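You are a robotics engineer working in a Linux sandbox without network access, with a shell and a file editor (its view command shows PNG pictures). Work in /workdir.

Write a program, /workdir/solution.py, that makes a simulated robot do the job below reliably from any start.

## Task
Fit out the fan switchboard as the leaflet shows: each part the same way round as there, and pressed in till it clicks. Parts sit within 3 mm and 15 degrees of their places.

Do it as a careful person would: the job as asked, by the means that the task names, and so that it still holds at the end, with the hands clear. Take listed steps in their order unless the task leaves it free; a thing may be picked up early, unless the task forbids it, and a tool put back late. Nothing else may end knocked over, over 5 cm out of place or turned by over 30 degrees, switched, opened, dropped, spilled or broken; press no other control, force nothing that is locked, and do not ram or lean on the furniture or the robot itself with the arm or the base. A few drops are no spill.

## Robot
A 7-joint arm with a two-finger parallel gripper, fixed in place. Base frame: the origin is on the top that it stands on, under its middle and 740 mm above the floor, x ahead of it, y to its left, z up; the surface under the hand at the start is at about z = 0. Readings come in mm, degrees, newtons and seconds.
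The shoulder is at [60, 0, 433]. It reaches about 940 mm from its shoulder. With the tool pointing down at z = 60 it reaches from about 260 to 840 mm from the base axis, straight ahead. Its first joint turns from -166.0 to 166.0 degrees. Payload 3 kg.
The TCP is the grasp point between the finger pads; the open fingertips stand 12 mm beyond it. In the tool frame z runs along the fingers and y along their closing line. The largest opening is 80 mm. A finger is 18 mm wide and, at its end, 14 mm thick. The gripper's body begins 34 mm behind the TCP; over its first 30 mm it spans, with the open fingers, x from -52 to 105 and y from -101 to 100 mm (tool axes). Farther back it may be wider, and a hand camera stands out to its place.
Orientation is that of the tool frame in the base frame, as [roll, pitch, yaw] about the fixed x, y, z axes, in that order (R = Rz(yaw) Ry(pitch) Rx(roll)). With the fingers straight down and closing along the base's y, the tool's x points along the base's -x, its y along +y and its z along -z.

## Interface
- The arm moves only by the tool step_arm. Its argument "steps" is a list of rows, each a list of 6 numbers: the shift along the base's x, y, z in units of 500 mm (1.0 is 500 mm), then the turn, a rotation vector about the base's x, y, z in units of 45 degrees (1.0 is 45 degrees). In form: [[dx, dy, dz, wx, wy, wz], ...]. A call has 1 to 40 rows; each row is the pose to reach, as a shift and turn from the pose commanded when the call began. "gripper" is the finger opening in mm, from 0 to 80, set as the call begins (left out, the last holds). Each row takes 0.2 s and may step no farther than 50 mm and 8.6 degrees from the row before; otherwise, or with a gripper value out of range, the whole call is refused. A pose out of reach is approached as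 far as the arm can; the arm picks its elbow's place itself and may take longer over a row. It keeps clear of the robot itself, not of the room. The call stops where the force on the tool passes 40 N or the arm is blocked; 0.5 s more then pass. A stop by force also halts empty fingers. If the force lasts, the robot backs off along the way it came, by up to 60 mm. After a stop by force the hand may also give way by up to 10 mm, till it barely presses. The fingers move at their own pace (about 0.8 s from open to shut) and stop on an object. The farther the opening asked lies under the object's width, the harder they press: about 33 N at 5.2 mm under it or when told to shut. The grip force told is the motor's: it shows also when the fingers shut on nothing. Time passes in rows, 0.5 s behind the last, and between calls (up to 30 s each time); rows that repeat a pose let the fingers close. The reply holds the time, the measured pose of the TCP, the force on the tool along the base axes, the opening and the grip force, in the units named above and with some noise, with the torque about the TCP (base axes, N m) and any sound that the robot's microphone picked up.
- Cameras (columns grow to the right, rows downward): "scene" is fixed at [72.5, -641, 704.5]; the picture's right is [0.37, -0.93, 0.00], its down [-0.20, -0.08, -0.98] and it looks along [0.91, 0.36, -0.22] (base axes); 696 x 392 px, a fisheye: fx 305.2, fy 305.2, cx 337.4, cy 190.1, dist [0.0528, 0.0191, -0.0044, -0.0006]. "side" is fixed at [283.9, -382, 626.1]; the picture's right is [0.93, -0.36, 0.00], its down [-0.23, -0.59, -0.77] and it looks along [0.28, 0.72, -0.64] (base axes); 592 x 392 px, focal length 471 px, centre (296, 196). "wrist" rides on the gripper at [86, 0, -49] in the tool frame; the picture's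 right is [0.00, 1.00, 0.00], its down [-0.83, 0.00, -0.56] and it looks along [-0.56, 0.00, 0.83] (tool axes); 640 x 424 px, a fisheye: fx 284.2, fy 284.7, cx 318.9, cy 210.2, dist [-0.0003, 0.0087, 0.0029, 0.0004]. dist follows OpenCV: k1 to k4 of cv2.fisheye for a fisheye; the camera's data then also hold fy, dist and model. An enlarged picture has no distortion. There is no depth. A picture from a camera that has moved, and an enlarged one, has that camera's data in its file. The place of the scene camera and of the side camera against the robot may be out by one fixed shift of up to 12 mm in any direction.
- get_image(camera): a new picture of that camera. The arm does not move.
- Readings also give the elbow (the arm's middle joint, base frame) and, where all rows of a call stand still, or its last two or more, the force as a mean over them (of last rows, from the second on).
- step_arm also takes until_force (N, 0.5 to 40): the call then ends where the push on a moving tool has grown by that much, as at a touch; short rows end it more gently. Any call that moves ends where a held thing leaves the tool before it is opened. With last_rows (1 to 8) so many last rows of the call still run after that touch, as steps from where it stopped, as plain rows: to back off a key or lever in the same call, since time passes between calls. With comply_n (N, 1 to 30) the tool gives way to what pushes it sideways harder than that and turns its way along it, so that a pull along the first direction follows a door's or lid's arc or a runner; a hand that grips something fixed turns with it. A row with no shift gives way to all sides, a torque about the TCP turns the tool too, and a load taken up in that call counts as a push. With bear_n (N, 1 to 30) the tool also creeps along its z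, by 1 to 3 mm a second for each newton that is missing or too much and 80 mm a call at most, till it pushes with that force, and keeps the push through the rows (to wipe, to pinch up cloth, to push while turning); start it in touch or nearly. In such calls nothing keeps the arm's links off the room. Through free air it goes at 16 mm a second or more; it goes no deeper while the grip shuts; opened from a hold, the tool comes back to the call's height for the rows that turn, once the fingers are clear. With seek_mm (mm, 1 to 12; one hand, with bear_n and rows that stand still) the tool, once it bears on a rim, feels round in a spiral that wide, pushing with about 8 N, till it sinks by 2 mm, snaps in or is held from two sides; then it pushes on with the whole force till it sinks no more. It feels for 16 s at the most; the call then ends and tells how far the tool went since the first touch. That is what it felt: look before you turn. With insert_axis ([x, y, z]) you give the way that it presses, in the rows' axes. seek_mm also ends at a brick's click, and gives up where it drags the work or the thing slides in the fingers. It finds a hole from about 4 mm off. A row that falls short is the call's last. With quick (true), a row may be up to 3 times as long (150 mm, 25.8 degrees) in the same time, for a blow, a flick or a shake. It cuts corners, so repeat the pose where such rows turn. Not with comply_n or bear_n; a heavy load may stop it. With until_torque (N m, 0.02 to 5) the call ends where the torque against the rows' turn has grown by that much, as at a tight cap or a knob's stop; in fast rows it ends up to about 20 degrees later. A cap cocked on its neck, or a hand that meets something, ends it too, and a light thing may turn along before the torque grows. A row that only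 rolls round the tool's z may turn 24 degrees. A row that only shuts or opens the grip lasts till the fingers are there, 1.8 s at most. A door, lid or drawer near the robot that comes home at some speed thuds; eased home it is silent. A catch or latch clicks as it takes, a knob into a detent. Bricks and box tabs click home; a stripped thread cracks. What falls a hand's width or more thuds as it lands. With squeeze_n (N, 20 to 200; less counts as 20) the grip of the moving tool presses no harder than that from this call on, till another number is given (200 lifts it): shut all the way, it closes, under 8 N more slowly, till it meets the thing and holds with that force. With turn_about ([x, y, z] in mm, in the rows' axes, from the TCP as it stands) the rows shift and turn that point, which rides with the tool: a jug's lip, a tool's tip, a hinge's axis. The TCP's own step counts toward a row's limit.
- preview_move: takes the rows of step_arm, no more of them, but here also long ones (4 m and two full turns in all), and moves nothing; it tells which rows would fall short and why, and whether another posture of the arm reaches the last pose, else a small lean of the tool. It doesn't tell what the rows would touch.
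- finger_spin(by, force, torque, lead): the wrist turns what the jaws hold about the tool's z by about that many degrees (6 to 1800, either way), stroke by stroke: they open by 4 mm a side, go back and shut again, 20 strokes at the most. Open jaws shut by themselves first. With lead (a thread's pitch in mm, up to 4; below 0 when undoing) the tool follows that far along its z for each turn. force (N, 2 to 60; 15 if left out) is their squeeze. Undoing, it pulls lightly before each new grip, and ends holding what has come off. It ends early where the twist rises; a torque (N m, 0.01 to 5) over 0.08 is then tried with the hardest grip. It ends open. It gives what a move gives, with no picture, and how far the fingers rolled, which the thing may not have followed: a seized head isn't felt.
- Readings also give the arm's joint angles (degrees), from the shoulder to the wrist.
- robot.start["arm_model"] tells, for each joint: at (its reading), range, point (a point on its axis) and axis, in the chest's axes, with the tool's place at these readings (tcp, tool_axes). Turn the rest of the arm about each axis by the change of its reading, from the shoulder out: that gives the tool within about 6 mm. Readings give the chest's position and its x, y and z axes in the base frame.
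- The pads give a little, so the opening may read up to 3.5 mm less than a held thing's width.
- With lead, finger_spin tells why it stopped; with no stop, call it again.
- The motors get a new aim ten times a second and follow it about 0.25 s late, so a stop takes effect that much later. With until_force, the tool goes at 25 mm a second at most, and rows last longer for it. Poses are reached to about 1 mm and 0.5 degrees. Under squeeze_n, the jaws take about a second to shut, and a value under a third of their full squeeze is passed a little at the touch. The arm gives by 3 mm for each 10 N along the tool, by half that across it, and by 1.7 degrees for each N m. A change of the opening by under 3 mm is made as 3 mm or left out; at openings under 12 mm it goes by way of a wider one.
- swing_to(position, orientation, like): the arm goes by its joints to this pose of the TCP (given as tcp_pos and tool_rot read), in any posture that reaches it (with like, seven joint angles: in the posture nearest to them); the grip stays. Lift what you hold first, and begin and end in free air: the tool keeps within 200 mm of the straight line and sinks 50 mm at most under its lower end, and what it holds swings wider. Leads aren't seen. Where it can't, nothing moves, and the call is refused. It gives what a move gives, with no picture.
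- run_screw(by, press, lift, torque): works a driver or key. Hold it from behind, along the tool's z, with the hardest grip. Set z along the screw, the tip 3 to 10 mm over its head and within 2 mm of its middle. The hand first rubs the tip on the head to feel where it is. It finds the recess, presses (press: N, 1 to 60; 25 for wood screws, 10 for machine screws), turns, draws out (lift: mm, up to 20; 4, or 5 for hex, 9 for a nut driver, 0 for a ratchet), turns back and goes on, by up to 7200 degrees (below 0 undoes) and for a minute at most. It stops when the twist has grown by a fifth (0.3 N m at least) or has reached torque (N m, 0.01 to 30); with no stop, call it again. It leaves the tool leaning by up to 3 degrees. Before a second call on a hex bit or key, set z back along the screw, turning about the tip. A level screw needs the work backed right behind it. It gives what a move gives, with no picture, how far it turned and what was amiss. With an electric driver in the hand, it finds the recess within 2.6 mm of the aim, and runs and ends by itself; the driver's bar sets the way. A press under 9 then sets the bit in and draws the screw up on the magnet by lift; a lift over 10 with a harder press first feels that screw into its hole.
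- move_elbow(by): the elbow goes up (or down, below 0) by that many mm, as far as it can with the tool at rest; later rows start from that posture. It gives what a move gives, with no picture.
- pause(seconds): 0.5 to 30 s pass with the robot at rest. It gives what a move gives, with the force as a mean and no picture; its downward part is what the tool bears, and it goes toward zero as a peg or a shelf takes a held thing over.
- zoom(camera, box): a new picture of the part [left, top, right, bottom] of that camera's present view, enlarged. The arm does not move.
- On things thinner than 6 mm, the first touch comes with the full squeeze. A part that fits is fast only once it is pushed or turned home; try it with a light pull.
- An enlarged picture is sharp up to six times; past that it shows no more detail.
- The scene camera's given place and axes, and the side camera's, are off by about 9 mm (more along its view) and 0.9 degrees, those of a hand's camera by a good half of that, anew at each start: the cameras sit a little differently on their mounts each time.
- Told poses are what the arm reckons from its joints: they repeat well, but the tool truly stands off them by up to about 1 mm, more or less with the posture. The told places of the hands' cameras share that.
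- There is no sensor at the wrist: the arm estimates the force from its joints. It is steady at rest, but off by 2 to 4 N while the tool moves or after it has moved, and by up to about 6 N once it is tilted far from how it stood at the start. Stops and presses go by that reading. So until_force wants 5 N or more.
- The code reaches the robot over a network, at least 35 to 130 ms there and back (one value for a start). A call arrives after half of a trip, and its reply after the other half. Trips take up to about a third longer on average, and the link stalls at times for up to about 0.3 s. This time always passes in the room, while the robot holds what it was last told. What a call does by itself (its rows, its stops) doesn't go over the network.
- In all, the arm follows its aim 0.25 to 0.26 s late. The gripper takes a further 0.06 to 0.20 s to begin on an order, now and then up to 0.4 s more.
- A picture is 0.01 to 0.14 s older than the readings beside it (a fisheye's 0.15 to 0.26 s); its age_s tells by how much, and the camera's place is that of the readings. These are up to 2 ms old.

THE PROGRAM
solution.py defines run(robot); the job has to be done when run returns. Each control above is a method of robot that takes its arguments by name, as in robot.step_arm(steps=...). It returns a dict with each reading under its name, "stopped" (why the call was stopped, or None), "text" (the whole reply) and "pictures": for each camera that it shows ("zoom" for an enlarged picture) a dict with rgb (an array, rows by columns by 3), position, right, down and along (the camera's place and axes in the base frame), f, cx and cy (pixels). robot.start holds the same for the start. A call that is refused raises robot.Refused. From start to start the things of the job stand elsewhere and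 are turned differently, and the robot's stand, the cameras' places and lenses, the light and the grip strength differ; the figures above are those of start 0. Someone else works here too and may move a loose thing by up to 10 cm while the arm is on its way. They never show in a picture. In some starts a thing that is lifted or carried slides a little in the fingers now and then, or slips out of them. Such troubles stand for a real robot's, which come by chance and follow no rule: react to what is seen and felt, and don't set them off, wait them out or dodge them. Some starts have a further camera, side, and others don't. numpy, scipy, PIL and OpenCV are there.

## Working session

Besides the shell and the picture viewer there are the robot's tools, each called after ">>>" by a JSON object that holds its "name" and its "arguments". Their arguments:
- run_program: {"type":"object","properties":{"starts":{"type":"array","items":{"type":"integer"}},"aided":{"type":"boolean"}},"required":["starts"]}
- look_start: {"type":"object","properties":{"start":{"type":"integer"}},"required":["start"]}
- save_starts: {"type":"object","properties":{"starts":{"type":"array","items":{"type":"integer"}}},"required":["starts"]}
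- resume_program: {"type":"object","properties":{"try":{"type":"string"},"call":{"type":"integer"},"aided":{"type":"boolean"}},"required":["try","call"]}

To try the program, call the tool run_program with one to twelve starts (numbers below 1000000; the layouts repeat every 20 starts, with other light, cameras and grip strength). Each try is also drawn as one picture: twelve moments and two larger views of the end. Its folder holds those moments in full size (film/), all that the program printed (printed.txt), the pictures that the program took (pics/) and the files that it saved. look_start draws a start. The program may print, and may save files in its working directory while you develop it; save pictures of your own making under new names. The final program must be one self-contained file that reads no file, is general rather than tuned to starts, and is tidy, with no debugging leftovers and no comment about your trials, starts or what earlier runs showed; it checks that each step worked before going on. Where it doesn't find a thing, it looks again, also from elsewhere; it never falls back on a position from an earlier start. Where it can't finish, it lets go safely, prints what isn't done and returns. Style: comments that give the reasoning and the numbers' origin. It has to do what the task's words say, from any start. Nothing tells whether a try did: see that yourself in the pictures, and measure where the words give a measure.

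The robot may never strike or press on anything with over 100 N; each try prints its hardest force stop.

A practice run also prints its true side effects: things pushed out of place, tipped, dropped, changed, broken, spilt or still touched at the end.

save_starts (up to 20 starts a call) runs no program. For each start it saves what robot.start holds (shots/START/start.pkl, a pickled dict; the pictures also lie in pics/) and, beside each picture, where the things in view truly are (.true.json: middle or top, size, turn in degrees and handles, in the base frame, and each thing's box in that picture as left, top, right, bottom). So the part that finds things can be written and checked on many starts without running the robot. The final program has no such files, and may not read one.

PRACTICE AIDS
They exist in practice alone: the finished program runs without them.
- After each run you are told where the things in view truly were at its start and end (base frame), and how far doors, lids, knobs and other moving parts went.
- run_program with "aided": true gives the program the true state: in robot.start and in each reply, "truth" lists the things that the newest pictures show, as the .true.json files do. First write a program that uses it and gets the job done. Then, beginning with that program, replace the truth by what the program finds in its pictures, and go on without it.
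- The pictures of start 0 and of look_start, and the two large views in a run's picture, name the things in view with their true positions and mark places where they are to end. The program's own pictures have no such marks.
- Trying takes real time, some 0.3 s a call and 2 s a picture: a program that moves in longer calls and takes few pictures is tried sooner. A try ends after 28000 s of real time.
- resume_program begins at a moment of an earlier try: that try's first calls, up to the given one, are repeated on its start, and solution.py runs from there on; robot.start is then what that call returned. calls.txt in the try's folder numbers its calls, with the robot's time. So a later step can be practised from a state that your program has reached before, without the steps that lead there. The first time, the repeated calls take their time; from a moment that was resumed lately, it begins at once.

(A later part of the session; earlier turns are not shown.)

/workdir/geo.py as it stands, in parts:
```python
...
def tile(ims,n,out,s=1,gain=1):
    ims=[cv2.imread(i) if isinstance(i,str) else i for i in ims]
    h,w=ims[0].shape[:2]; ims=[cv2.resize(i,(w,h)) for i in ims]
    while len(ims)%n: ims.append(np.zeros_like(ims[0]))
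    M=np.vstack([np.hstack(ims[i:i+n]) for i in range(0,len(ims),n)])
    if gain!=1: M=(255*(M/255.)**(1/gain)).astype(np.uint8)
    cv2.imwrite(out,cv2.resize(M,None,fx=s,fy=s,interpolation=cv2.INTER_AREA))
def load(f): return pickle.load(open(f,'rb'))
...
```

```bash
cd /workdir && cat fitlib.py shapes_fit.py tr.py lay.py p6.py
```

```text
import numpy as np, cv2
from scipy.spatial import ConvexHull
from scipy.spatial.transform import Rotation
from geo import proj
def dot(a,b): return np.sum(a*b,-1)
def unit(v): v=np.asarray(v,float); return v/np.linalg.norm(v,axis=-1,keepdims=True)
def pose(p=(0,0,0),rv=(0,0,0)):
    T=np.eye(4); T[:3,:3]=Rotation.from_rotvec(rv,degrees=True).as_matrix(); T[:3,3]=p; return T
def apply(T,P): return P@T[:3,:3].T+T[:3,3]
class Solid:
    def __init__(s,pts,r=0):
        s.pts=np.array(pts,float); s.r=r; h=ConvexHull(s.pts); E=[]
        s.planes=np.unique(h.equations.round(6),axis=0)
        for f,(tri,nb) in enumerate(zip(h.simplices,h.neighbors)):
            for k in range(3):
                n1,n2=h.equations[f,:3],h.equations[nb[k],:3]
                if nb[k]>f and n1@n2<0.9999: E.append((s.pts[tri[k-1]],s.pts[tri[k-2]],n1,n2))
        s.edges=np.array(E)
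    def blocks(s,P,eye):
        d0=P@s.planes[:,:3].T+s.planes[:,3]-0.7*s.r+0.02; dd=(eye-P)@s.planes[:,:3].T
        with np.errstate(divide='ignore',invalid='ignore'): t=-d0/dd
        return np.maximum(np.where(dd<0,t,0).max(1),0)<np.where(dd>=0,t,1).min(1)
def box(w,l,z0,z1,r=0,x=0,y=0):
    return Solid([(x+a*(w/2-r),y+b*(l/2-r),z) for a in(-1,1) for b in(-1,1) for z in(z0+r,z1-r)],r)
def plug(w,l,h,cx,cz):
    return Solid([(a*(w/2-c),b*(l/2-c),z) for a in(-1,1) for b in(-1,1) for c,z in((cx,0),(0,cz),(0,h))])
def drum(d,z0,z1,r=0,x=0,y=0,n=32):
    a=np.arange(n)*2*np.pi/n
    return Solid([(x+(d/2-r)*np.cos(t),y+(d/2-r)*np.sin(t),z) for t in a for z in(z0+r,z1-r)],r)
def outline(solids,eye,counts=None,step=1.5):
    out=[]
    for s in solids:
        a,b,n1,n2=s.edges.transpose(1,0,2); v=eye-a
        f1,f2=dot(n1,v)>0,dot(n2,v)>0
        for k in np.flatnonzero((f1!=f2)|(f1&(dot(n1,n2)<.85)&(s.r<.4))):
            L=np.linalg.norm(b[k]-a[k]); L*=np.linalg.norm(np.cross(unit(b[k]-a[k]),unit(v[k]))); n=max(1,int(L/step)); 
            P=a[k]+(b[k]-a[k])*((np.arange(n)+.5)/n)[:,None]
            N=unit(np.cross(b[k]-a[k],v[k])); N=N*(1 if N@(n1[k]+n2[k])>0 else -1)
            P=P+s.r*N; vis=np.ones(n,bool)
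            for o in solids:
                if o is not s: vis&=~o.blocks(P,eye)
            out.append(np.c_[P,np.tile(N,(n,1))][vis])
    o=np.vstack(out); return o[:,:3],o[:,3:]
def match(pic,P,N,reach):
    if 'log' not in pic: pic['log']=cv2.GaussianBlur(np.log(pic['rgb'].astype(np.float32)+25),(0,0),1.0)
    t=np.linspace(-reach,reach,41)
    view=unit(P-pic['position']); T=np.cross(N,view)
    G=P[:,None,None]+N[:,None,None]*t[None,:,None,None]+T[:,None,None]*np.array([-.5,0,.5])[None,None,:,None]
    uv=proj(pic,G).astype(np.float32)
    c=cv2.remap(pic['log'],uv[...,0].reshape(len(P),-1),uv[...,1].reshape(len(P),-1),cv2.INTER_CUBIC).reshape(len(P),41,3,3).mean(2)
    px=np.linalg.norm(uv[:,-1,1]-uv[:,0,1],axis=1)/40
    g=np.linalg.norm(c[:,2:]-c[:,:-2],axis=2)/(2*px[:,None])/(c.mean((1,2))[:,None]+25)
    pk=np.zeros(g.shape,bool); pk[:,1:-1]=(g[:,1:-1]>=g[:,2:])&(g[:,1:-1]>=g[:,:-2]); k=np.argmax(pk*np.sqrt(g)*np.exp(-1.5*(t[1:-1]/reach)**2),1); i=np.arange(len(P))
    off=t[1:-1][k]; ok=(k>0)&(k<38)&(g[i,k]>0.02)&(uv.min((1,2,3))>1)&(uv.max((1,2,3))<638)
    return P+N*off[:,None],off,ok,g[i,k]
from fitlib import *; from geo import *; import json,tr
from scipy.optimize import least_squares
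d='runs/005_start5/'
P0=dict(bw=19,bl=39,bh=22,cx=2.5,cz=2.5,fw=23,fl=45,ft=30,r=.8,rw=16,ry0=-17,ry1=17,rh=35,lw=13,ll=26,lh=34,sd=6,sy=0,sh=40,
 cw=16,cl=32,ch=26,cr=1.5,pw=10,pl=24,ph=10,pcx=2,pcz=2,hw=11,hl=25,kd=28,kh=16,kr=.8,ww=46,wb=42,slw=19.6,sll=39.6,pitch=30,ry=36,lx=63,wl=42.6,BW=216,BL=156,BH=44)
def shape(n,p):
    g=type('o',(),p)
    base=[plug(g.bw,g.bl,g.bh,g.cx,g.cz),box(g.fw,g.fl,g.bh,g.ft,g.r if n!='ivory_fuse_holder' else .3)]
    if n=='white_switch_module': return base+[Solid([(a*g.rw/2,y,z) for a in(-1,1) for y,z in((g.ry0,g.ft-1),(g.ry0,g.ft+.3),(g.ry1-.7,g.rh),(g.ry1,g.ft-1))])]
    if n=='red_indicator_module': return base+[box(g.lw,g.ll,g.ft-2,g.lh,1.2)]
    if n=='ivory_fuse_holder': return base+[box(g.hw,g.hl,g.ft,g.ft+.05)]
    if n=='grey_dimmer_module': return base+[drum(g.sd,g.ft-1,g.sh,.6,y=g.sy)]
    if n=='green_fuse_carrier': return [plug(g.pw,g.pl,g.ph,g.pcx,g.pcz),box(g.cw,g.cl,g.ph,g.ch,g.cr)]
    if n=='cream_fan_regulator': return [plug(g.wb,g.bl,g.bh,g.cx,g.cz),box(g.ww,g.fl,g.bh,g.ft,g.r)]
    if n=='blue_regulator_knob': return [drum(g.kd,0,g.kh,g.kr)]
    if n=='fan_switchboard': return [box(g.BW,g.BL,g.BH-.05,g.BH)]+[box(g.slw,g.sll,g.BH,g.BH+.05,x=(k-2.5)*g.pitch,y=g.ry) for k in range(6)]+[box(w,g.sll,g.BH,g.BH+.05,x=x,y=-g.ry) for x,w in((-g.lx,g.wl),(0,g.slw),(g.lx,g.wl))]
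obj={'white_switch_module':(535,5,-57,83,True),'red_indicator_module':(490,367,-25,83,0),'ivory_fuse_holder':(627,272,-94,83,0),'grey_dimmer_module':(233,195,-87,83,0),'green_fuse_carrier':(382,263,145,90,0),'cream_fan_regulator':(293,-41,53,0,0),'blue_regulator_knob':(281,88,5,0,0),'fan_switchboard':(483,153,-135,0,0)}
def draw(pic,P,ok=None):
    im=pic['rgb'][:,:,::-1].copy()
    for k,u in enumerate(proj(pic,P)): cv2.circle(im,(int(u[0]*16),int(u[1]*16)),20,(0,255,255) if ok is None or ok[k] else (0,0,255),-1,cv2.LINE_AA,4)
    return im

import copy
pics={(n,k):load(d+f'{n}{k}.pkl') for n in obj for k in range(4)}
def corrected(rec,c):
    p=dict(rec['pic']); R=rec['R']; D=R@Rotation.from_rotvec(c[3:],degrees=True).as_matrix()@R.T
    p['position']=p['position']+R@c[:3]
    for k in('right','down','along'): p[k]=D@p[k]
    return p
def Tof(n,v):
    x,y,yaw,tl,fl=obj[n]
    h={'white_switch_module':35,'red_indicator_module':34,'ivory_fuse_holder':30,'grey_dimmer_module':40,'green_fuse_carrier':26}.get(n,0)
    return pose((x+v[0],y+v[1],(11 if tl==83 else 8 if tl else 0)+v[2]),(0,0,yaw+v[3]))@pose(rv=(0,tl+v[4],0))@pose((0,0,-h/2),(0,0,180 if fl else 0))
for r in pics.values(): r['pic']['log']=cv2.GaussianBlur(r['pic']['rgb'].astype(np.float32),(0,0),1.0)
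EE={k:np.zeros(3) for k in pics}
def solve(names,keys,cam,V,P,reach,freecam):
    # linearised: every matched point keeps its edge index through small parameter changes
    cols=[('cam',i) for i in range(6) if freecam]+[('v',n,i) for n in names for i in range(5)]+[('p',k) for k in keys]+[('e',n,k,i) for n in names for k in range(4) for i in range(3)]
    Js=[];rs=[];ims=[]
    for n in names:
        sh=shape(n,P); shd={}
        for key in keys: P2=dict(P); P2[key]+=.01; shd[key]=shape(n,P2)
        for k in range(4):
            rec=pics[n,k]; pic=corrected(rec,cam); pic['position']=pic['position']-EE[n,k]; T=Tof(n,V[n]); eye=apply(np.linalg.inv(T),pic['position'])
            Pm,Nm=outline(sh,eye); Pw=apply(T,Pm); N=Nm@T[:3,:3].T
            Q,off,ok,g=match(pic,Pw,N,reach); ims.append(draw(pic,Pw,ok&(abs(off)<.2)))
            J=np.zeros((len(Pw),len(cols)))
            from scipy.spatial import cKDTree
            for j,c in enumerate(cols):
                if c[0]=='cam':
                    ax=rec['R'][:,c[1]%3]; J[:,j]=-N@ax if c[1]<3 else -dot(N,np.cross(ax,Pw-pic['position']))*np.pi/180
                elif c[0]=='v' and c[1]==n:
                    v=V[n].copy(); v[c[2]]+=.01; J[:,j]=dot(N,apply(Tof(n,v),Pm)-Pw)/.01
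                elif c[0]=='e' and c[1:3]==(n,k): J[:,j]=N[:,c[3]]
                elif c[0]=='p':
                    P2,N2=outline(shd[c[1]],eye); dd,ii=cKDTree(np.c_[P2,N2*3]).query(np.c_[Pm,Nm*3]); J[:,j]=np.where(dd<.8,dot(Nm,P2[ii]-Pm)/.01,0).clip(-3,3)
            Js.append(J[ok]); rs.append(off[ok])
    J=np.vstack(Js); r=np.concatenate(rs); x=np.zeros(len(cols))
    pri=np.array([2 if c[0]=='e' else (300 if c[0]=='v' and c[2]in(2,4) and obj[c[1]][3]!=83 else .05) for c in cols])
    for _ in range(8):
        w=1/(1+((r-J@x)/(reach*.2))**2); x=np.linalg.solve(J.T@(J*w[:,None])+np.diag(pri),J.T@(w*r)-pri*np.array([EE[c[1],c[2]][c[3]] if c[0]=='e' else 0 for c in cols]))
    for c,v in zip(cols,x):
        if c[0]=='e': EE[c[1],c[2]][c[3]]+=v
        if c[0]=='cam': cam[c[1]]+=v
        if c[0]=='v': V[c[1]][c[2]]+=v
        if c[0]=='p': P[c[1]]+=np.clip(v,-.7,.7)
    print('reach',reach,'med',np.median(abs(r-J@x)).round(3),'view errs',np.array([EE[n,k] for n in names for k in range(4)]).std().round(2))
    return ims
cam=np.zeros(6); V={n:np.zeros(5) for n in obj}; P=dict(P0); P.update(bh=20,cx=1.5,cz=3,pcx=1.2,pcz=2.5,hw=12.8,hl=26.6,pw=12,pl=26,kh=15,kd=27)
B=['fan_switchboard']
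for reach in(8,6,4,3,2): solve(B,[],cam,V,P,reach,True)
for reach in(1.5,1,1): solve(B,['slw','sll','ry','lx','wl','BW','BL'],cam,V,P,reach,True)
print(cam.round(2),V[B[0]].round(2),{k:round(P[k],2) for k in['slw','sll','pitch','ry','lx','wl','BW','BL']})
names=[n for n in obj if n not in B]
for reach in(2,1.5): solve(names,[],cam,V,P,reach,False)
keys='ft bw bl bh cx cz fw fl rw ry0 ry1 rh lw ll lh sd sy sh cw cl pw pl ph pcx pcz hw hl kd kh ww wb'.split()
pass
for reach in(1.5,1.2,1,.8,.7,.6,.5): ims=solve(names,keys,cam,V,P,reach,False)
print({k:round(float(P[k]),2) for k in keys}); print({n:V[n].round(2) for n in V})
tile(ims[:16],4,'v/a.png',.7); tile(ims[16:],4,'v/b.png',.7)
import json,glob,numpy as np
def truth(s):
    T={}
    for f in glob.glob(f'shots/{s}/pics/*.true.json'):
        for t in json.load(open(f))['things']:
            T[(t['name'],tuple(t['centre']))]=t
    return sorted(T.values(),key=lambda t:t['name'])
if __name__=='__main__':
  names={}
  for s in range(20):
    T=truth(s)
    print('==',s,len(T), ' | '.join(f"{''.join(w[:3] for w in t['name'].split()[:2])} {t['centre'][0]:.0f},{t['centre'][1]:.0f},{t['centre'][2]:.0f} y{t['yaw']:.0f} t{t.get('tilt')}" for t in T))
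    for t in T: names.setdefault(t['name'],set()).add((tuple(t['size']),t.get('tilt'),tuple(t['foot_top_z']),tuple(k for k in t if k not in('name','centre','size','yaw','tilt','foot_top_z','box'))))
  for n in names: print(n,names[n])
from tr import *; import cv2
from geo import *
B={0:(554,153,-135),2:(483,153,-135),7:(518,189,-135),11:(483,153,-135),18:(350,-283,180)}
L={}
def board(s):
    for t in truth(s):
        if t['name']=='fan switchboard': return (*t['centre'][:2],t['yaw'])
    return B[s]
if __name__=='__main__':
  im=np.full((900,1600,3),255,np.uint8); f=lambda p:(int(800+p[0]),int(450-p[1]))
  cv2.rectangle(im,f((-110,80)),f((110,-80)),(0,60,120),2)
  for s in range(20):
    if s in (2,7,11,18): continue
    x,y,a=board(s); a=np.radians(a); R=np.array([[np.cos(a),np.sin(a)],[-np.sin(a),np.cos(a)]])
    q=R@(-np.array([x,y])); cv2.circle(im,f(q),12,(255,0,0),2); cv2.putText(im,str(s),f(q+[12,s%3*12-10]),0,.4,(255,0,0))
    for t in truth(s):
        q=R@(np.array(t['centre'][:2])-[x,y])
        if t['name']=='leaflet': cv2.rectangle(im,f(q+[-210,96]),f(q+[210,-96]),(150,150,150),1)
        elif t['name']!='fan switchboard': cv2.circle(im,f(q),8 if 'tray' not in t['name'] else 50,(0,0,255) if t['tilt'] else (0,150,0),1)
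  cv2.imwrite('v/a.png',grid(im,1,50,(0,0,0)))
  ims=[]
  for s,c in ((17,'side'),(15,'side'),(3,'side'),(4,'wrist')):
    x,y,a=board(s); ims.append(grid(ortho(load(f'shots/{s}/start.pkl')['pictures'][c],(x,y),a,0,2000,1100,.45),.45,100))
  tile(ims,2,'v/b.png',1,1.3)
def run(robot):
    a=A(robot)
    def row(p,R): return list((np.array(p)-a.p)/500)+list(Rot.from_matrix(R@a.R.T).as_rotvec(degrees=True)/45)
    az=np.radians(35); h=np.array([np.cos(az),np.sin(az),0]); S=np.array([60,0,0.])
    for tl in (30,38,45):
        R=rv(np.cross([0,0,-1],h),tl)@down(-h)
        a.go(S+h*700+[0,0,150],R)
        rs=np.arange(820,860,2.)
        pr=robot.preview_move(steps=[row(S+h*r+[0,0,15],R) for r in rs]); print(tl,pr['text'],'mine',max([r for r in rs if best_q(S+h*r+[0,0,15],R) is not None]))
    R=rv(np.cross([0,0,-1],h),40)@down(-h)
    for r in (800,830,845,855,860,865,870,880):
        a.go(S+h*r+[0,0,50],R); print(r,a.last['joint angles'],np.linalg.norm(fk(a.last['joint angles'])[3]-SHOULDER))
    print(a.last['text'])
    a.go(S+h*700+[0,0,150],R)
    for azd in (17,-30,-60,50):
      az=np.radians(azd); h=np.array([np.cos(az),np.sin(az),0])
      for tl in (0,15,30,45):
        R=rv(np.cross([0,0,-1],-h),tl)@down(h if 0 else -h)
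        R=R@rv([0,0,1],-180 if tl>25 else 0)
        P=S+h*330+[0,0,330]
        if azd==17 or 1:
            q=best_q(P,R)
            try: a.last=robot.swing_to(position=list(P),orientation=list(Rot.from_matrix(R).as_euler('xyz',degrees=True)),like=list(q))
            except Exception as e: print('ref',e); continue
        rs=np.arange(300,90,-10.)
        pr=robot.preview_move(steps=[row(S+h*r+[0,0,25],R) for r in rs]); print(azd,tl,pr['text'][:17],pr['text'][pr['text'].find('('):][:150],'mine',min([r for r in rs if best_q(S+h*r+[0,0,25],R) is not None]))
```

```bash
cd /workdir && python tr.py | cut -c1-700; ls runs/* | head -120; ls start0/pics
```

```text
== 0 12 bladim 391,45,8 y174 t0 | blureg 275,173,8 y148 t0 | crefan 413,-14,20 y-43 t0 | grefus 564,355,8 y138 t90 | gredim 728,116,11 y25 t83 | ivofus 816,334,11 y32 t83 | redind 446,306,11 y-159 t83 | whisoc 392,219,15 y48 t0 | whiswi 760,284,11 y22 t83 | whiswi 659,405,11 y156 t83 | whiswi 649,39,11 y-114 t83 | whiswi 732,375,11 y-154 t83
== 1 13 bladim 560,8,8 y-22 t0 | blureg 367,251,8 y15 t0 | crefan 651,120,20 y-32 t0 | fanswi 518,189,23 y-135 t0 | grefus 827,342,8 y75 t90 | gredim 462,-64,11 y-34 t83 | ivofus 679,337,11 y11 t83 | redind 657,469,11 y45 t83 | whisoc 414,315,15 y-37 t0 | whiswi 294,187,11 y58 t83 | whiswi 458,388,11 y-138 t83 | whiswi 726,268,11 y-163 t83 | whiswi 569,394,11 y-27 t83
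== 2 12 bladim 421,-25,8 y16 t0 | blureg 212,75,8 y36 t0 | crefan 286,120,20 y-92 t0 | grefus 455,430,8 y107 t90 | gredim 285,-79,11 y64 t83 | ivofus 629,340,11 y-68 t83 | redind 361,241,11 y121 t83 | whisoc 313,30,15 y144 t0 | whiswi 723,190,11 y-72 t83 | whiswi 802,325,11 y-152 t83 | whiswi 510,350,11 y82 t83 | whiswi 398,321,11 y-132 t83
== 3 13 bladim 176,91,8 y-70 t0 | blureg 153,257,8 y77 t0 | crefan 410,311,20 y-18 t0 | fanswi 283,450,23 y-90 t0 | grefus 158,794,8 y34 t90 | gredim 137,391,11 y-24 t83 | ivofus 271,611,11 y31 t83 | redind 487,710,11 y26 t83 | whisoc 327,269,15 y-120 t0 | whiswi 363,641,11 y94 t83 | whiswi 50,580,11 y-164 t83 | whiswi 375,696,11 y-87 t83 | whiswi 238,728,11 y144 t83
== 4 14 bladim 202,-553,8 y68 t0 | blureg 252,-652,8 y-8 t0 | crefan 138,-665,20 y69 t0 | fanswi 283,-350,23 y-90 t0 | grefus 95,-383,8 y29 t90 | gredim 456,-667,11 y102 t83 | ivofus 295,-10,11 y-108 t83 | redind 381,-179,11 y-145 t83 | redscr 253,-815,12 y-90 t0 | whisoc 370,-525,15 y119 t0 | whiswi 451,-72,11 y46 t83 | whiswi 27,-199,11 y-127 t83 | whiswi 425,-367,11 y168 t83 | whiswi 276,-91,11 y99 t83
== 5 13 bladim 219,-86,8 y83 t0 | blureg 281,88,8 y5 t0 | crefan 293,-41,20 y53 t0 | fanswi 483,153,23 y-135 t0 | grefus 382,263,8 y-35 t90 | gredim 233,195,11 y93 t83 | ivofus 627,272,11 y86 t83 | redind 490,367,11 y155 t83 | whisoc 185,38,15 y-87 t0 | whiswi 755,381,11 y-102 t83 | whiswi 674,145,11 y-154 t83 | whiswi 409,346,11 y93 t83 | whiswi 535,5,11 y123 t83
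== 6 13 bladim 346,-10,8 y-135 t0 | blureg 345,51,8 y158 t0 | crefan 299,178,20 y-72 t0 | fanswi 518,118,23 y-135 t0 | grefus 750,181,8 y103 t90 | gredim 517,-68,11 y133 t83 | ivofus 605,340,11 y-138 t83 | redind 538,423,11 y0 t83 | whisoc 586,11,15 y48 t0 | whiswi 700,118,11 y106 t83 | whiswi 469,279,11 y63 t83 | whiswi 501,357,11 y-44 t83 | whiswi 674,253,11 y114 t83
== 7 12 bladim 211,189,8 y94 t0 | blureg 284,145,8 y87 t0 | crefan 505,-9,20 y107 t0 | grefus 492,455,8 y151 t90 | gredim 293,-19,11 y141 t83 | ivofus 688,357,11 y78 t83 | redind 338,266,11 y-104 t83 | whisoc 412,43,15 y125 t0 | whiswi 717,198,11 y-178 t83 | whiswi 353,388,11 y-166 t83 | whiswi 822,365,11 y-78 t83 | whiswi 516,382,11 y43 t83
== 8 14 bladim 62,-265,8 y104 t0 | blureg 34,-428,8 y-19 t0 | crefan 8,-225,20 y8 t0 | fanswi 350,-283,23 y180 t0 | grefus 646,-295,8 y-78 t90 | gredim 393,-432,11 y33 t83 | ivofus 534,-359,11 y34 t83 | lea 350,-582,133 y180 t0 | redind 692,-386,11 y76 t83 | whisoc 137,-366,15 y154 t0 | whiswi 660,-230,11 y5 t83 | whiswi 426,-155,11 y57 t83 | whiswi 244,-171,11 y-108 t83 | whiswi 502,-439,11 y-55 t83
== 9 14 bladim 234,-123,8 y-98 t0 | blureg 442,-97,8 y-177 t0 | crefan 311,264,20 y89 t0 | fanswi 448,118,23 y-135 t0 | grefus 624,97,8 y4 t90 | gredim 255,95,11 y43 t83 | ivofus 584,512,11 y65 t83 | lea 606,-144,133 y-135 t0 | redind 584,330,11 y-145 t83 | whisoc 233,182,15 y110 t0 | whiswi 741,87,11 y109 t83 | whiswi 707,232,11 y64 t83 | whiswi 703,368,11 y87 t83 | whiswi 445,331,11 y39 t83
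== 10 14 bladim 342,-179,8 y-3 t0 | blureg 261,-281,8 y34 t0 | crefan 255,133,20 y-123 t0 | fanswi 448,47,23 y-135 t0 | grefus 634,81,8 y159 t90 | gredim 310,-96,11 y-146 t83 | ivofus 342,281,11 y154 t83 | lea 650,-168,133 y-135 t0 | redind 408,241,11 y79 t83 | whisoc 549,-61,15 y-62 t0 | whiswi 577,179,11 y21 t83 | whiswi 318,87,11 y106 t83 | whiswi 597,384,11 y103 t83 | whiswi 786,316,11 y170 t83
== 11 12 bladim 401,10,8 y-24 t0 | blureg 212,-16,8 y-118 t0 | crefan 394,-70,20 y-137 t0 | grefus 741,322,8 y-95 t90 | gredim 530,30,12 y121 t88 | ivofus 659,449,11 y-114 t83 | redind 663,238,11 y-139 t83 | whisoc 269,-156,15 y-169 t0 | whiswi 619,353,11 y-139 t83 | whiswi 370,268,11 y65 t83 | whiswi 759,445,11 y-107 t83 | whiswi 430,415,11 y36 t83
== 12 13 bladim 353,-80,8 y-8 t0 | blureg 394,-374,8 y-130 t0 | crefan 124,-408,20 y-146 t0 | fanswi 450,-233,23 y180 t0 | grefus 502,-379,8 y-99 t90 | gredim 129,-255,11 y-73 t83 | ivofus 684,-260,11 y-158 t83 | redind 659,-42,11 y31 t83 | whisoc 238,-275,15 y157 t0 | whiswi 790,-257,11 y145 t83 | whiswi 497,-75,11 y100 t83 | whiswi 279,-368,11 y-138 t83 | whiswi 666,-134,11 y-178 t83
== 13 14 bladim 442,-149,8 y139 t0 | blureg 223,-38,8 y59 t0 | crefan 542,-82,20 y-146 t0 | fanswi 483,83,23 y-135 t0 | grefus 479,262,8 y93 t90 | gredim 380,-128,11 y111 t83 | ivofus 844,107,11 y-49 t83 | lea 694,-129,133 y-135 t0 | redind 713,136,11 y24 t83 | whisoc 669,56,15 y-72 t0 | whiswi 376,313,11 y-173 t83 | whiswi 776,221,11 y-175 t83 | whiswi 604,-1,11 y-157 t83 | whiswi 583,268,11 y-40 t83
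== 14 13 bladim 288,135,8 y-177 t0 | blureg 441,-183,8 y43 t0 | crefan 261,-32,20 y159 t0 | fanswi 448,47,23 y-135 t0 | grefus 440,204,8 y-94 t90 | gredim 363,224,11 y60 t83 | ivofus 564,273,11 y21 t83 | redind 617,194,11 y-159 t83 | whisoc 527,-82,15 y180 t0 | whiswi 712,280,11 y-66 t83 | whiswi 663,124,11 y-96 t83 | whiswi 715,182,11 y-10 t83 | whiswi 500,237,11 y-26 t83
== 15 15 bladim 195,-201,8 y-162 t0 | blureg 187,109,8 y139 t0 | crefan 342,-187,20 y75 t0 | fanswi 448,47,23 y-135 t0 | grefus 578,172,8 y68 t90 | gredim 247,-160,11 y148 t83 | ivofus 737,279,11 y129 t83 | lea 659,-164,133 y-135 t0 | redind 776,105,11 y172 t83 | redscr 98,-260,12 y-135 t0 | whisoc 488,-110,15 y167 t0 | whiswi 304,141,11 y157 t83 | whiswi 462,340,11 y-32 t83 | whiswi 640,99,11 y1 t83 | whiswi 424,195,11 y145 t83
== 16 14 bladim 318,175,8 y7 t0 | blureg 257,-84,8 y-67 t0 | crefan 290,5,20 y-88 t0 | fanswi 448,118,23 y-135 t0 | grefus 630,86,8 y107 t90 | gredim 301,-177,11 y74 t83 | ivofus 606,360,11 y75 t83 | lea 644,-93,133 y-136 t0 | redind 781,155,11 y136 t83 | whisoc 231,59,15 y-14 t0 | whiswi 520,374,11 y11 t83 | whiswi 271,214,11 y-117 t83 | whiswi 411,-64,11 y-85 t83 | whiswi 719,319,11 y138 t83
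== 17 14 bladim 44,382,8 y61 t0 | blureg 440,125,8 y129 t0 | crefan 219,240,20 y-93 t0 | fanswi 233,450,23 y-90 t0 | grefus 247,774,8 y93 t90 | gredim 296,178,11 y168 t83 | ivofus 86,742,11 y-146 t83 | lea 513,425,133 y-85 t0 | redind 328,761,11 y152 t83 | whisoc 55,306,15 y-28 t0 | whiswi 59,533,11 y-124 t83 | whiswi 243,697,11 y137 t83 | whiswi 151,627,11 y-82 t83 | whiswi 321,668,11 y114 t83
== 18 13 bladim 221,-97,8 y-148 t0 | blureg 113,-330,8 y132 t0 | crefan 175,-258,20 y-6 t0 | grefus 547,-185,8 y-146 t90 | gredim 26,-216,11 y48 t83 | ivofus 531,-366,11 y-97 t83 | lea 337,-577,133 y-179 t0 | redind 621,-480,11 y179 t83 | whisoc 65,-464,15 y-127 t0 | whiswi 429,-422,11 y-95 t83 | whiswi 412,-166,11 y74 t83 | whiswi 577,-115,11 y29 t83 | whiswi 659,-271,11 y-148 t83
== 19 13 bladim 491,-48,8 y49 t0 | blureg 566,33,8 y-40 t0 | crefan 336,-74,20 y-38 t0 | fanswi 448,118,23 y-135 t0 | grefus 726,406,8 y-173 t90 | gredim 270,135,11 y87 t83 | ivofus 775,275,11 y105 t83 | redind 638,399,11 y89 t83 | whisoc 439,-81,15 y-125 t0 | whiswi 673,314,11 y55 t83 | whiswi 639,93,11 y134 t83 | whiswi 532,362,11 y-43 t83 | whiswi 689,222,11 y-32 t83
black dimmer knob {((18.0, 18.0, 16.0), 0, (0.0, 16.0), ())}
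blue regulator knob {((29.0, 29.0, 16.0), 0, (0.0, 16.0), ())}
cream fan regulator {((46.0, 45.0, 40.0), 0, (0.0, 40.0), ())}
green fuse carrier {((16.0, 32.0, 26.0), 90, (0.0, 16.0), ())}
grey dimmer module {((23.0, 45.0, 40.0), 83, (-2.0, 25.0), ()), ((23.0, 45.0, 40.0), 88, (-1.0, 24.0), ())}
ivory fuse holder {((23.0, 45.0, 30.0), 83, (-2.0, 24.0), ())}
red indicator module {((23.0, 45.0, 34.0), 83, (-2.0, 24.0), ())}
white socket module {((46.0, 45.0, 30.0), 0, (0.0, 30.0), ())}
white switch module {((23.0, 45.0, 35.0), 83, (-2.0, 25.0), ())}
fan switchboard {((220.0, 160.0, 46.0), 0, (0.0, 46.0), ())}
red scrap tray {((100.0, 80.0, 24.0), 0, (0.0, 24.0), ())}
leaflet {((420.0, 193.0, 265.0), 0, (0.0, 265.0), ())}
runs/002_start1:
pics

runs/003_start8:
calls.txt
film
film.png
lf.pkl
lf.png
lf_z0.pkl
lf_z0.png
lf_z1.pkl
lf_z1.png
lf_z10.pkl
lf_z10.png
lf_z11.pkl
lf_z11.png
lf_z12.pkl
lf_z12.png
lf_z2.pkl
lf_z2.png
lf_z3.pkl
lf_z3.png
lf_z4.pkl
lf_z4.png
lf_z5.pkl
lf_z5.png
lf_z6.pkl
lf_z6.png
lf_z7.pkl
lf_z7.png
lf_z8.pkl
lf_z8.png
lf_z9.pkl
lf_z9.png
pics
printed.txt
solution.py

runs/004_start0:
calls.txt
film
film.png
h0.pkl
h0.png
h1.pkl
h1.png
h2.pkl
h2.png
hc0.pkl
hc0.png
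hc1.pkl
hc1.png
hc2.pkl
hc2.png
hw0.pkl
hw0.png
hw1.pkl
hw1.png
hw2.pkl
hw2.png
hz0.pkl
hz0.png
hz1.pkl
hz1.png
hz2.pkl
hz2.png
pics
printed.txt
solution.py

runs/005_start5:
black_dimmer_knob0.pkl
black_dimmer_knob0.png
black_dimmer_knob1.pkl
black_dimmer_knob1.png
black_dimmer_knob2.pkl
black_dimmer_knob2.png
black_dimmer_knob3.pkl
black_dimmer_knob3.png
blue_regulator_knob0.pkl
blue_regulator_knob0.png
blue_regulator_knob1.pkl
blue_regulator_knob1.png
blue_regulator_knob2.pkl
blue_regulator_knob2.png
blue_regulator_knob3.pkl
blue_regulator_knob3.png
calls.txt
cream_fan_regulator0.pkl
cream_fan_regulator0.png
cream_fan_regulator1.pkl
cream_fan_regulator1.png
cream_fan_regulator2.pkl
cream_fan_regulator2.png
cream_fan_regulator3.pkl
cream_fan_regulator3.png
fan_switchboard0.pkl
fan_switchboard0.png
fan_switchboard1.pkl
fan_switchboard1.png
fan_switchboard2.pkl
fan_switchboard2.png
fan_switchboard3.pkl
fan_switchboard3.png
film
film.png
green_fuse_carrier0.pkl
green_fuse_carrier0.png
green_fuse_carrier1.pkl
green_fuse_carrier1.png
green_fuse_carrier2.pkl
green_fuse_carrier2.png
green_fuse_carrier3.pkl
green_fuse_carrier3.png
grey_dimmer_module0.pkl
grey_dimmer_module0.png
grey_dimmer_module1.pkl
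grey_dimmer_module1.png
grey_dimmer_module2.pkl
000_scene.json
000_scene.png
000_side.json
000_side.png
000_wrist.json
000_wrist.png
```

View /workdir/start0/pics/000_side.png

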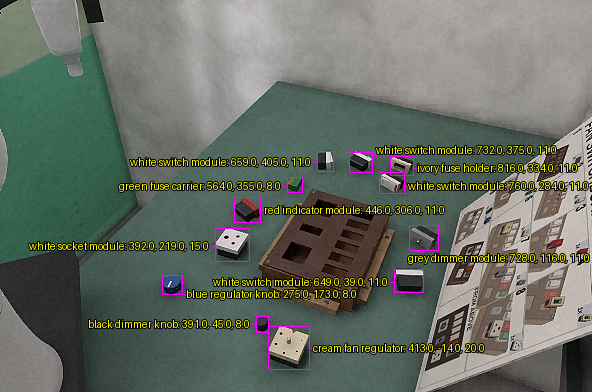

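View /workdir/start0/pics/000_wrist.png

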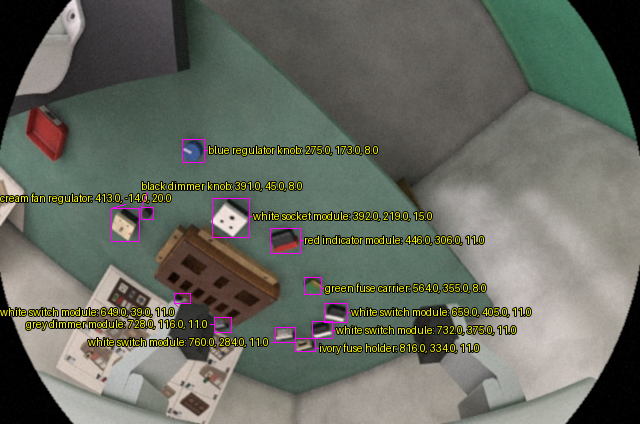

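```bash
cd /workdir && python -c "
from geo import *
ims=[load(f'shots/{s}/start.pkl')['pictures']['wrist']['rgb'][:,:,::-1].copy() for s in range(20)]
tile(ims,4,'v/a.png',.7)
import glob
fs=sorted(glob.glob('runs/005_start5/*[0-3].png')); print(len(fs))
tile(fs,8,'v/b.png',.35)
"; ls runs/006_start8 runs/007* runs/008*
```

```text
40
runs/006_start8:
calls.txt
film
film.png
pics
printed.txt
s0.pkl
s0.png
s1.pkl
s1.png
s2.pkl
s2.png
s3.pkl
s3.png
s4.pkl
s4.png
s5.pkl
s5.png
s6.pkl
s6.png
s7.pkl
s7.png
solution.py

runs/007_start5:
calls.txt
film
film.png
pics
printed.txt
solution.py

runs/008_start16:
calls.txt
film
film.png
pics
printed.txt
solution.py
```

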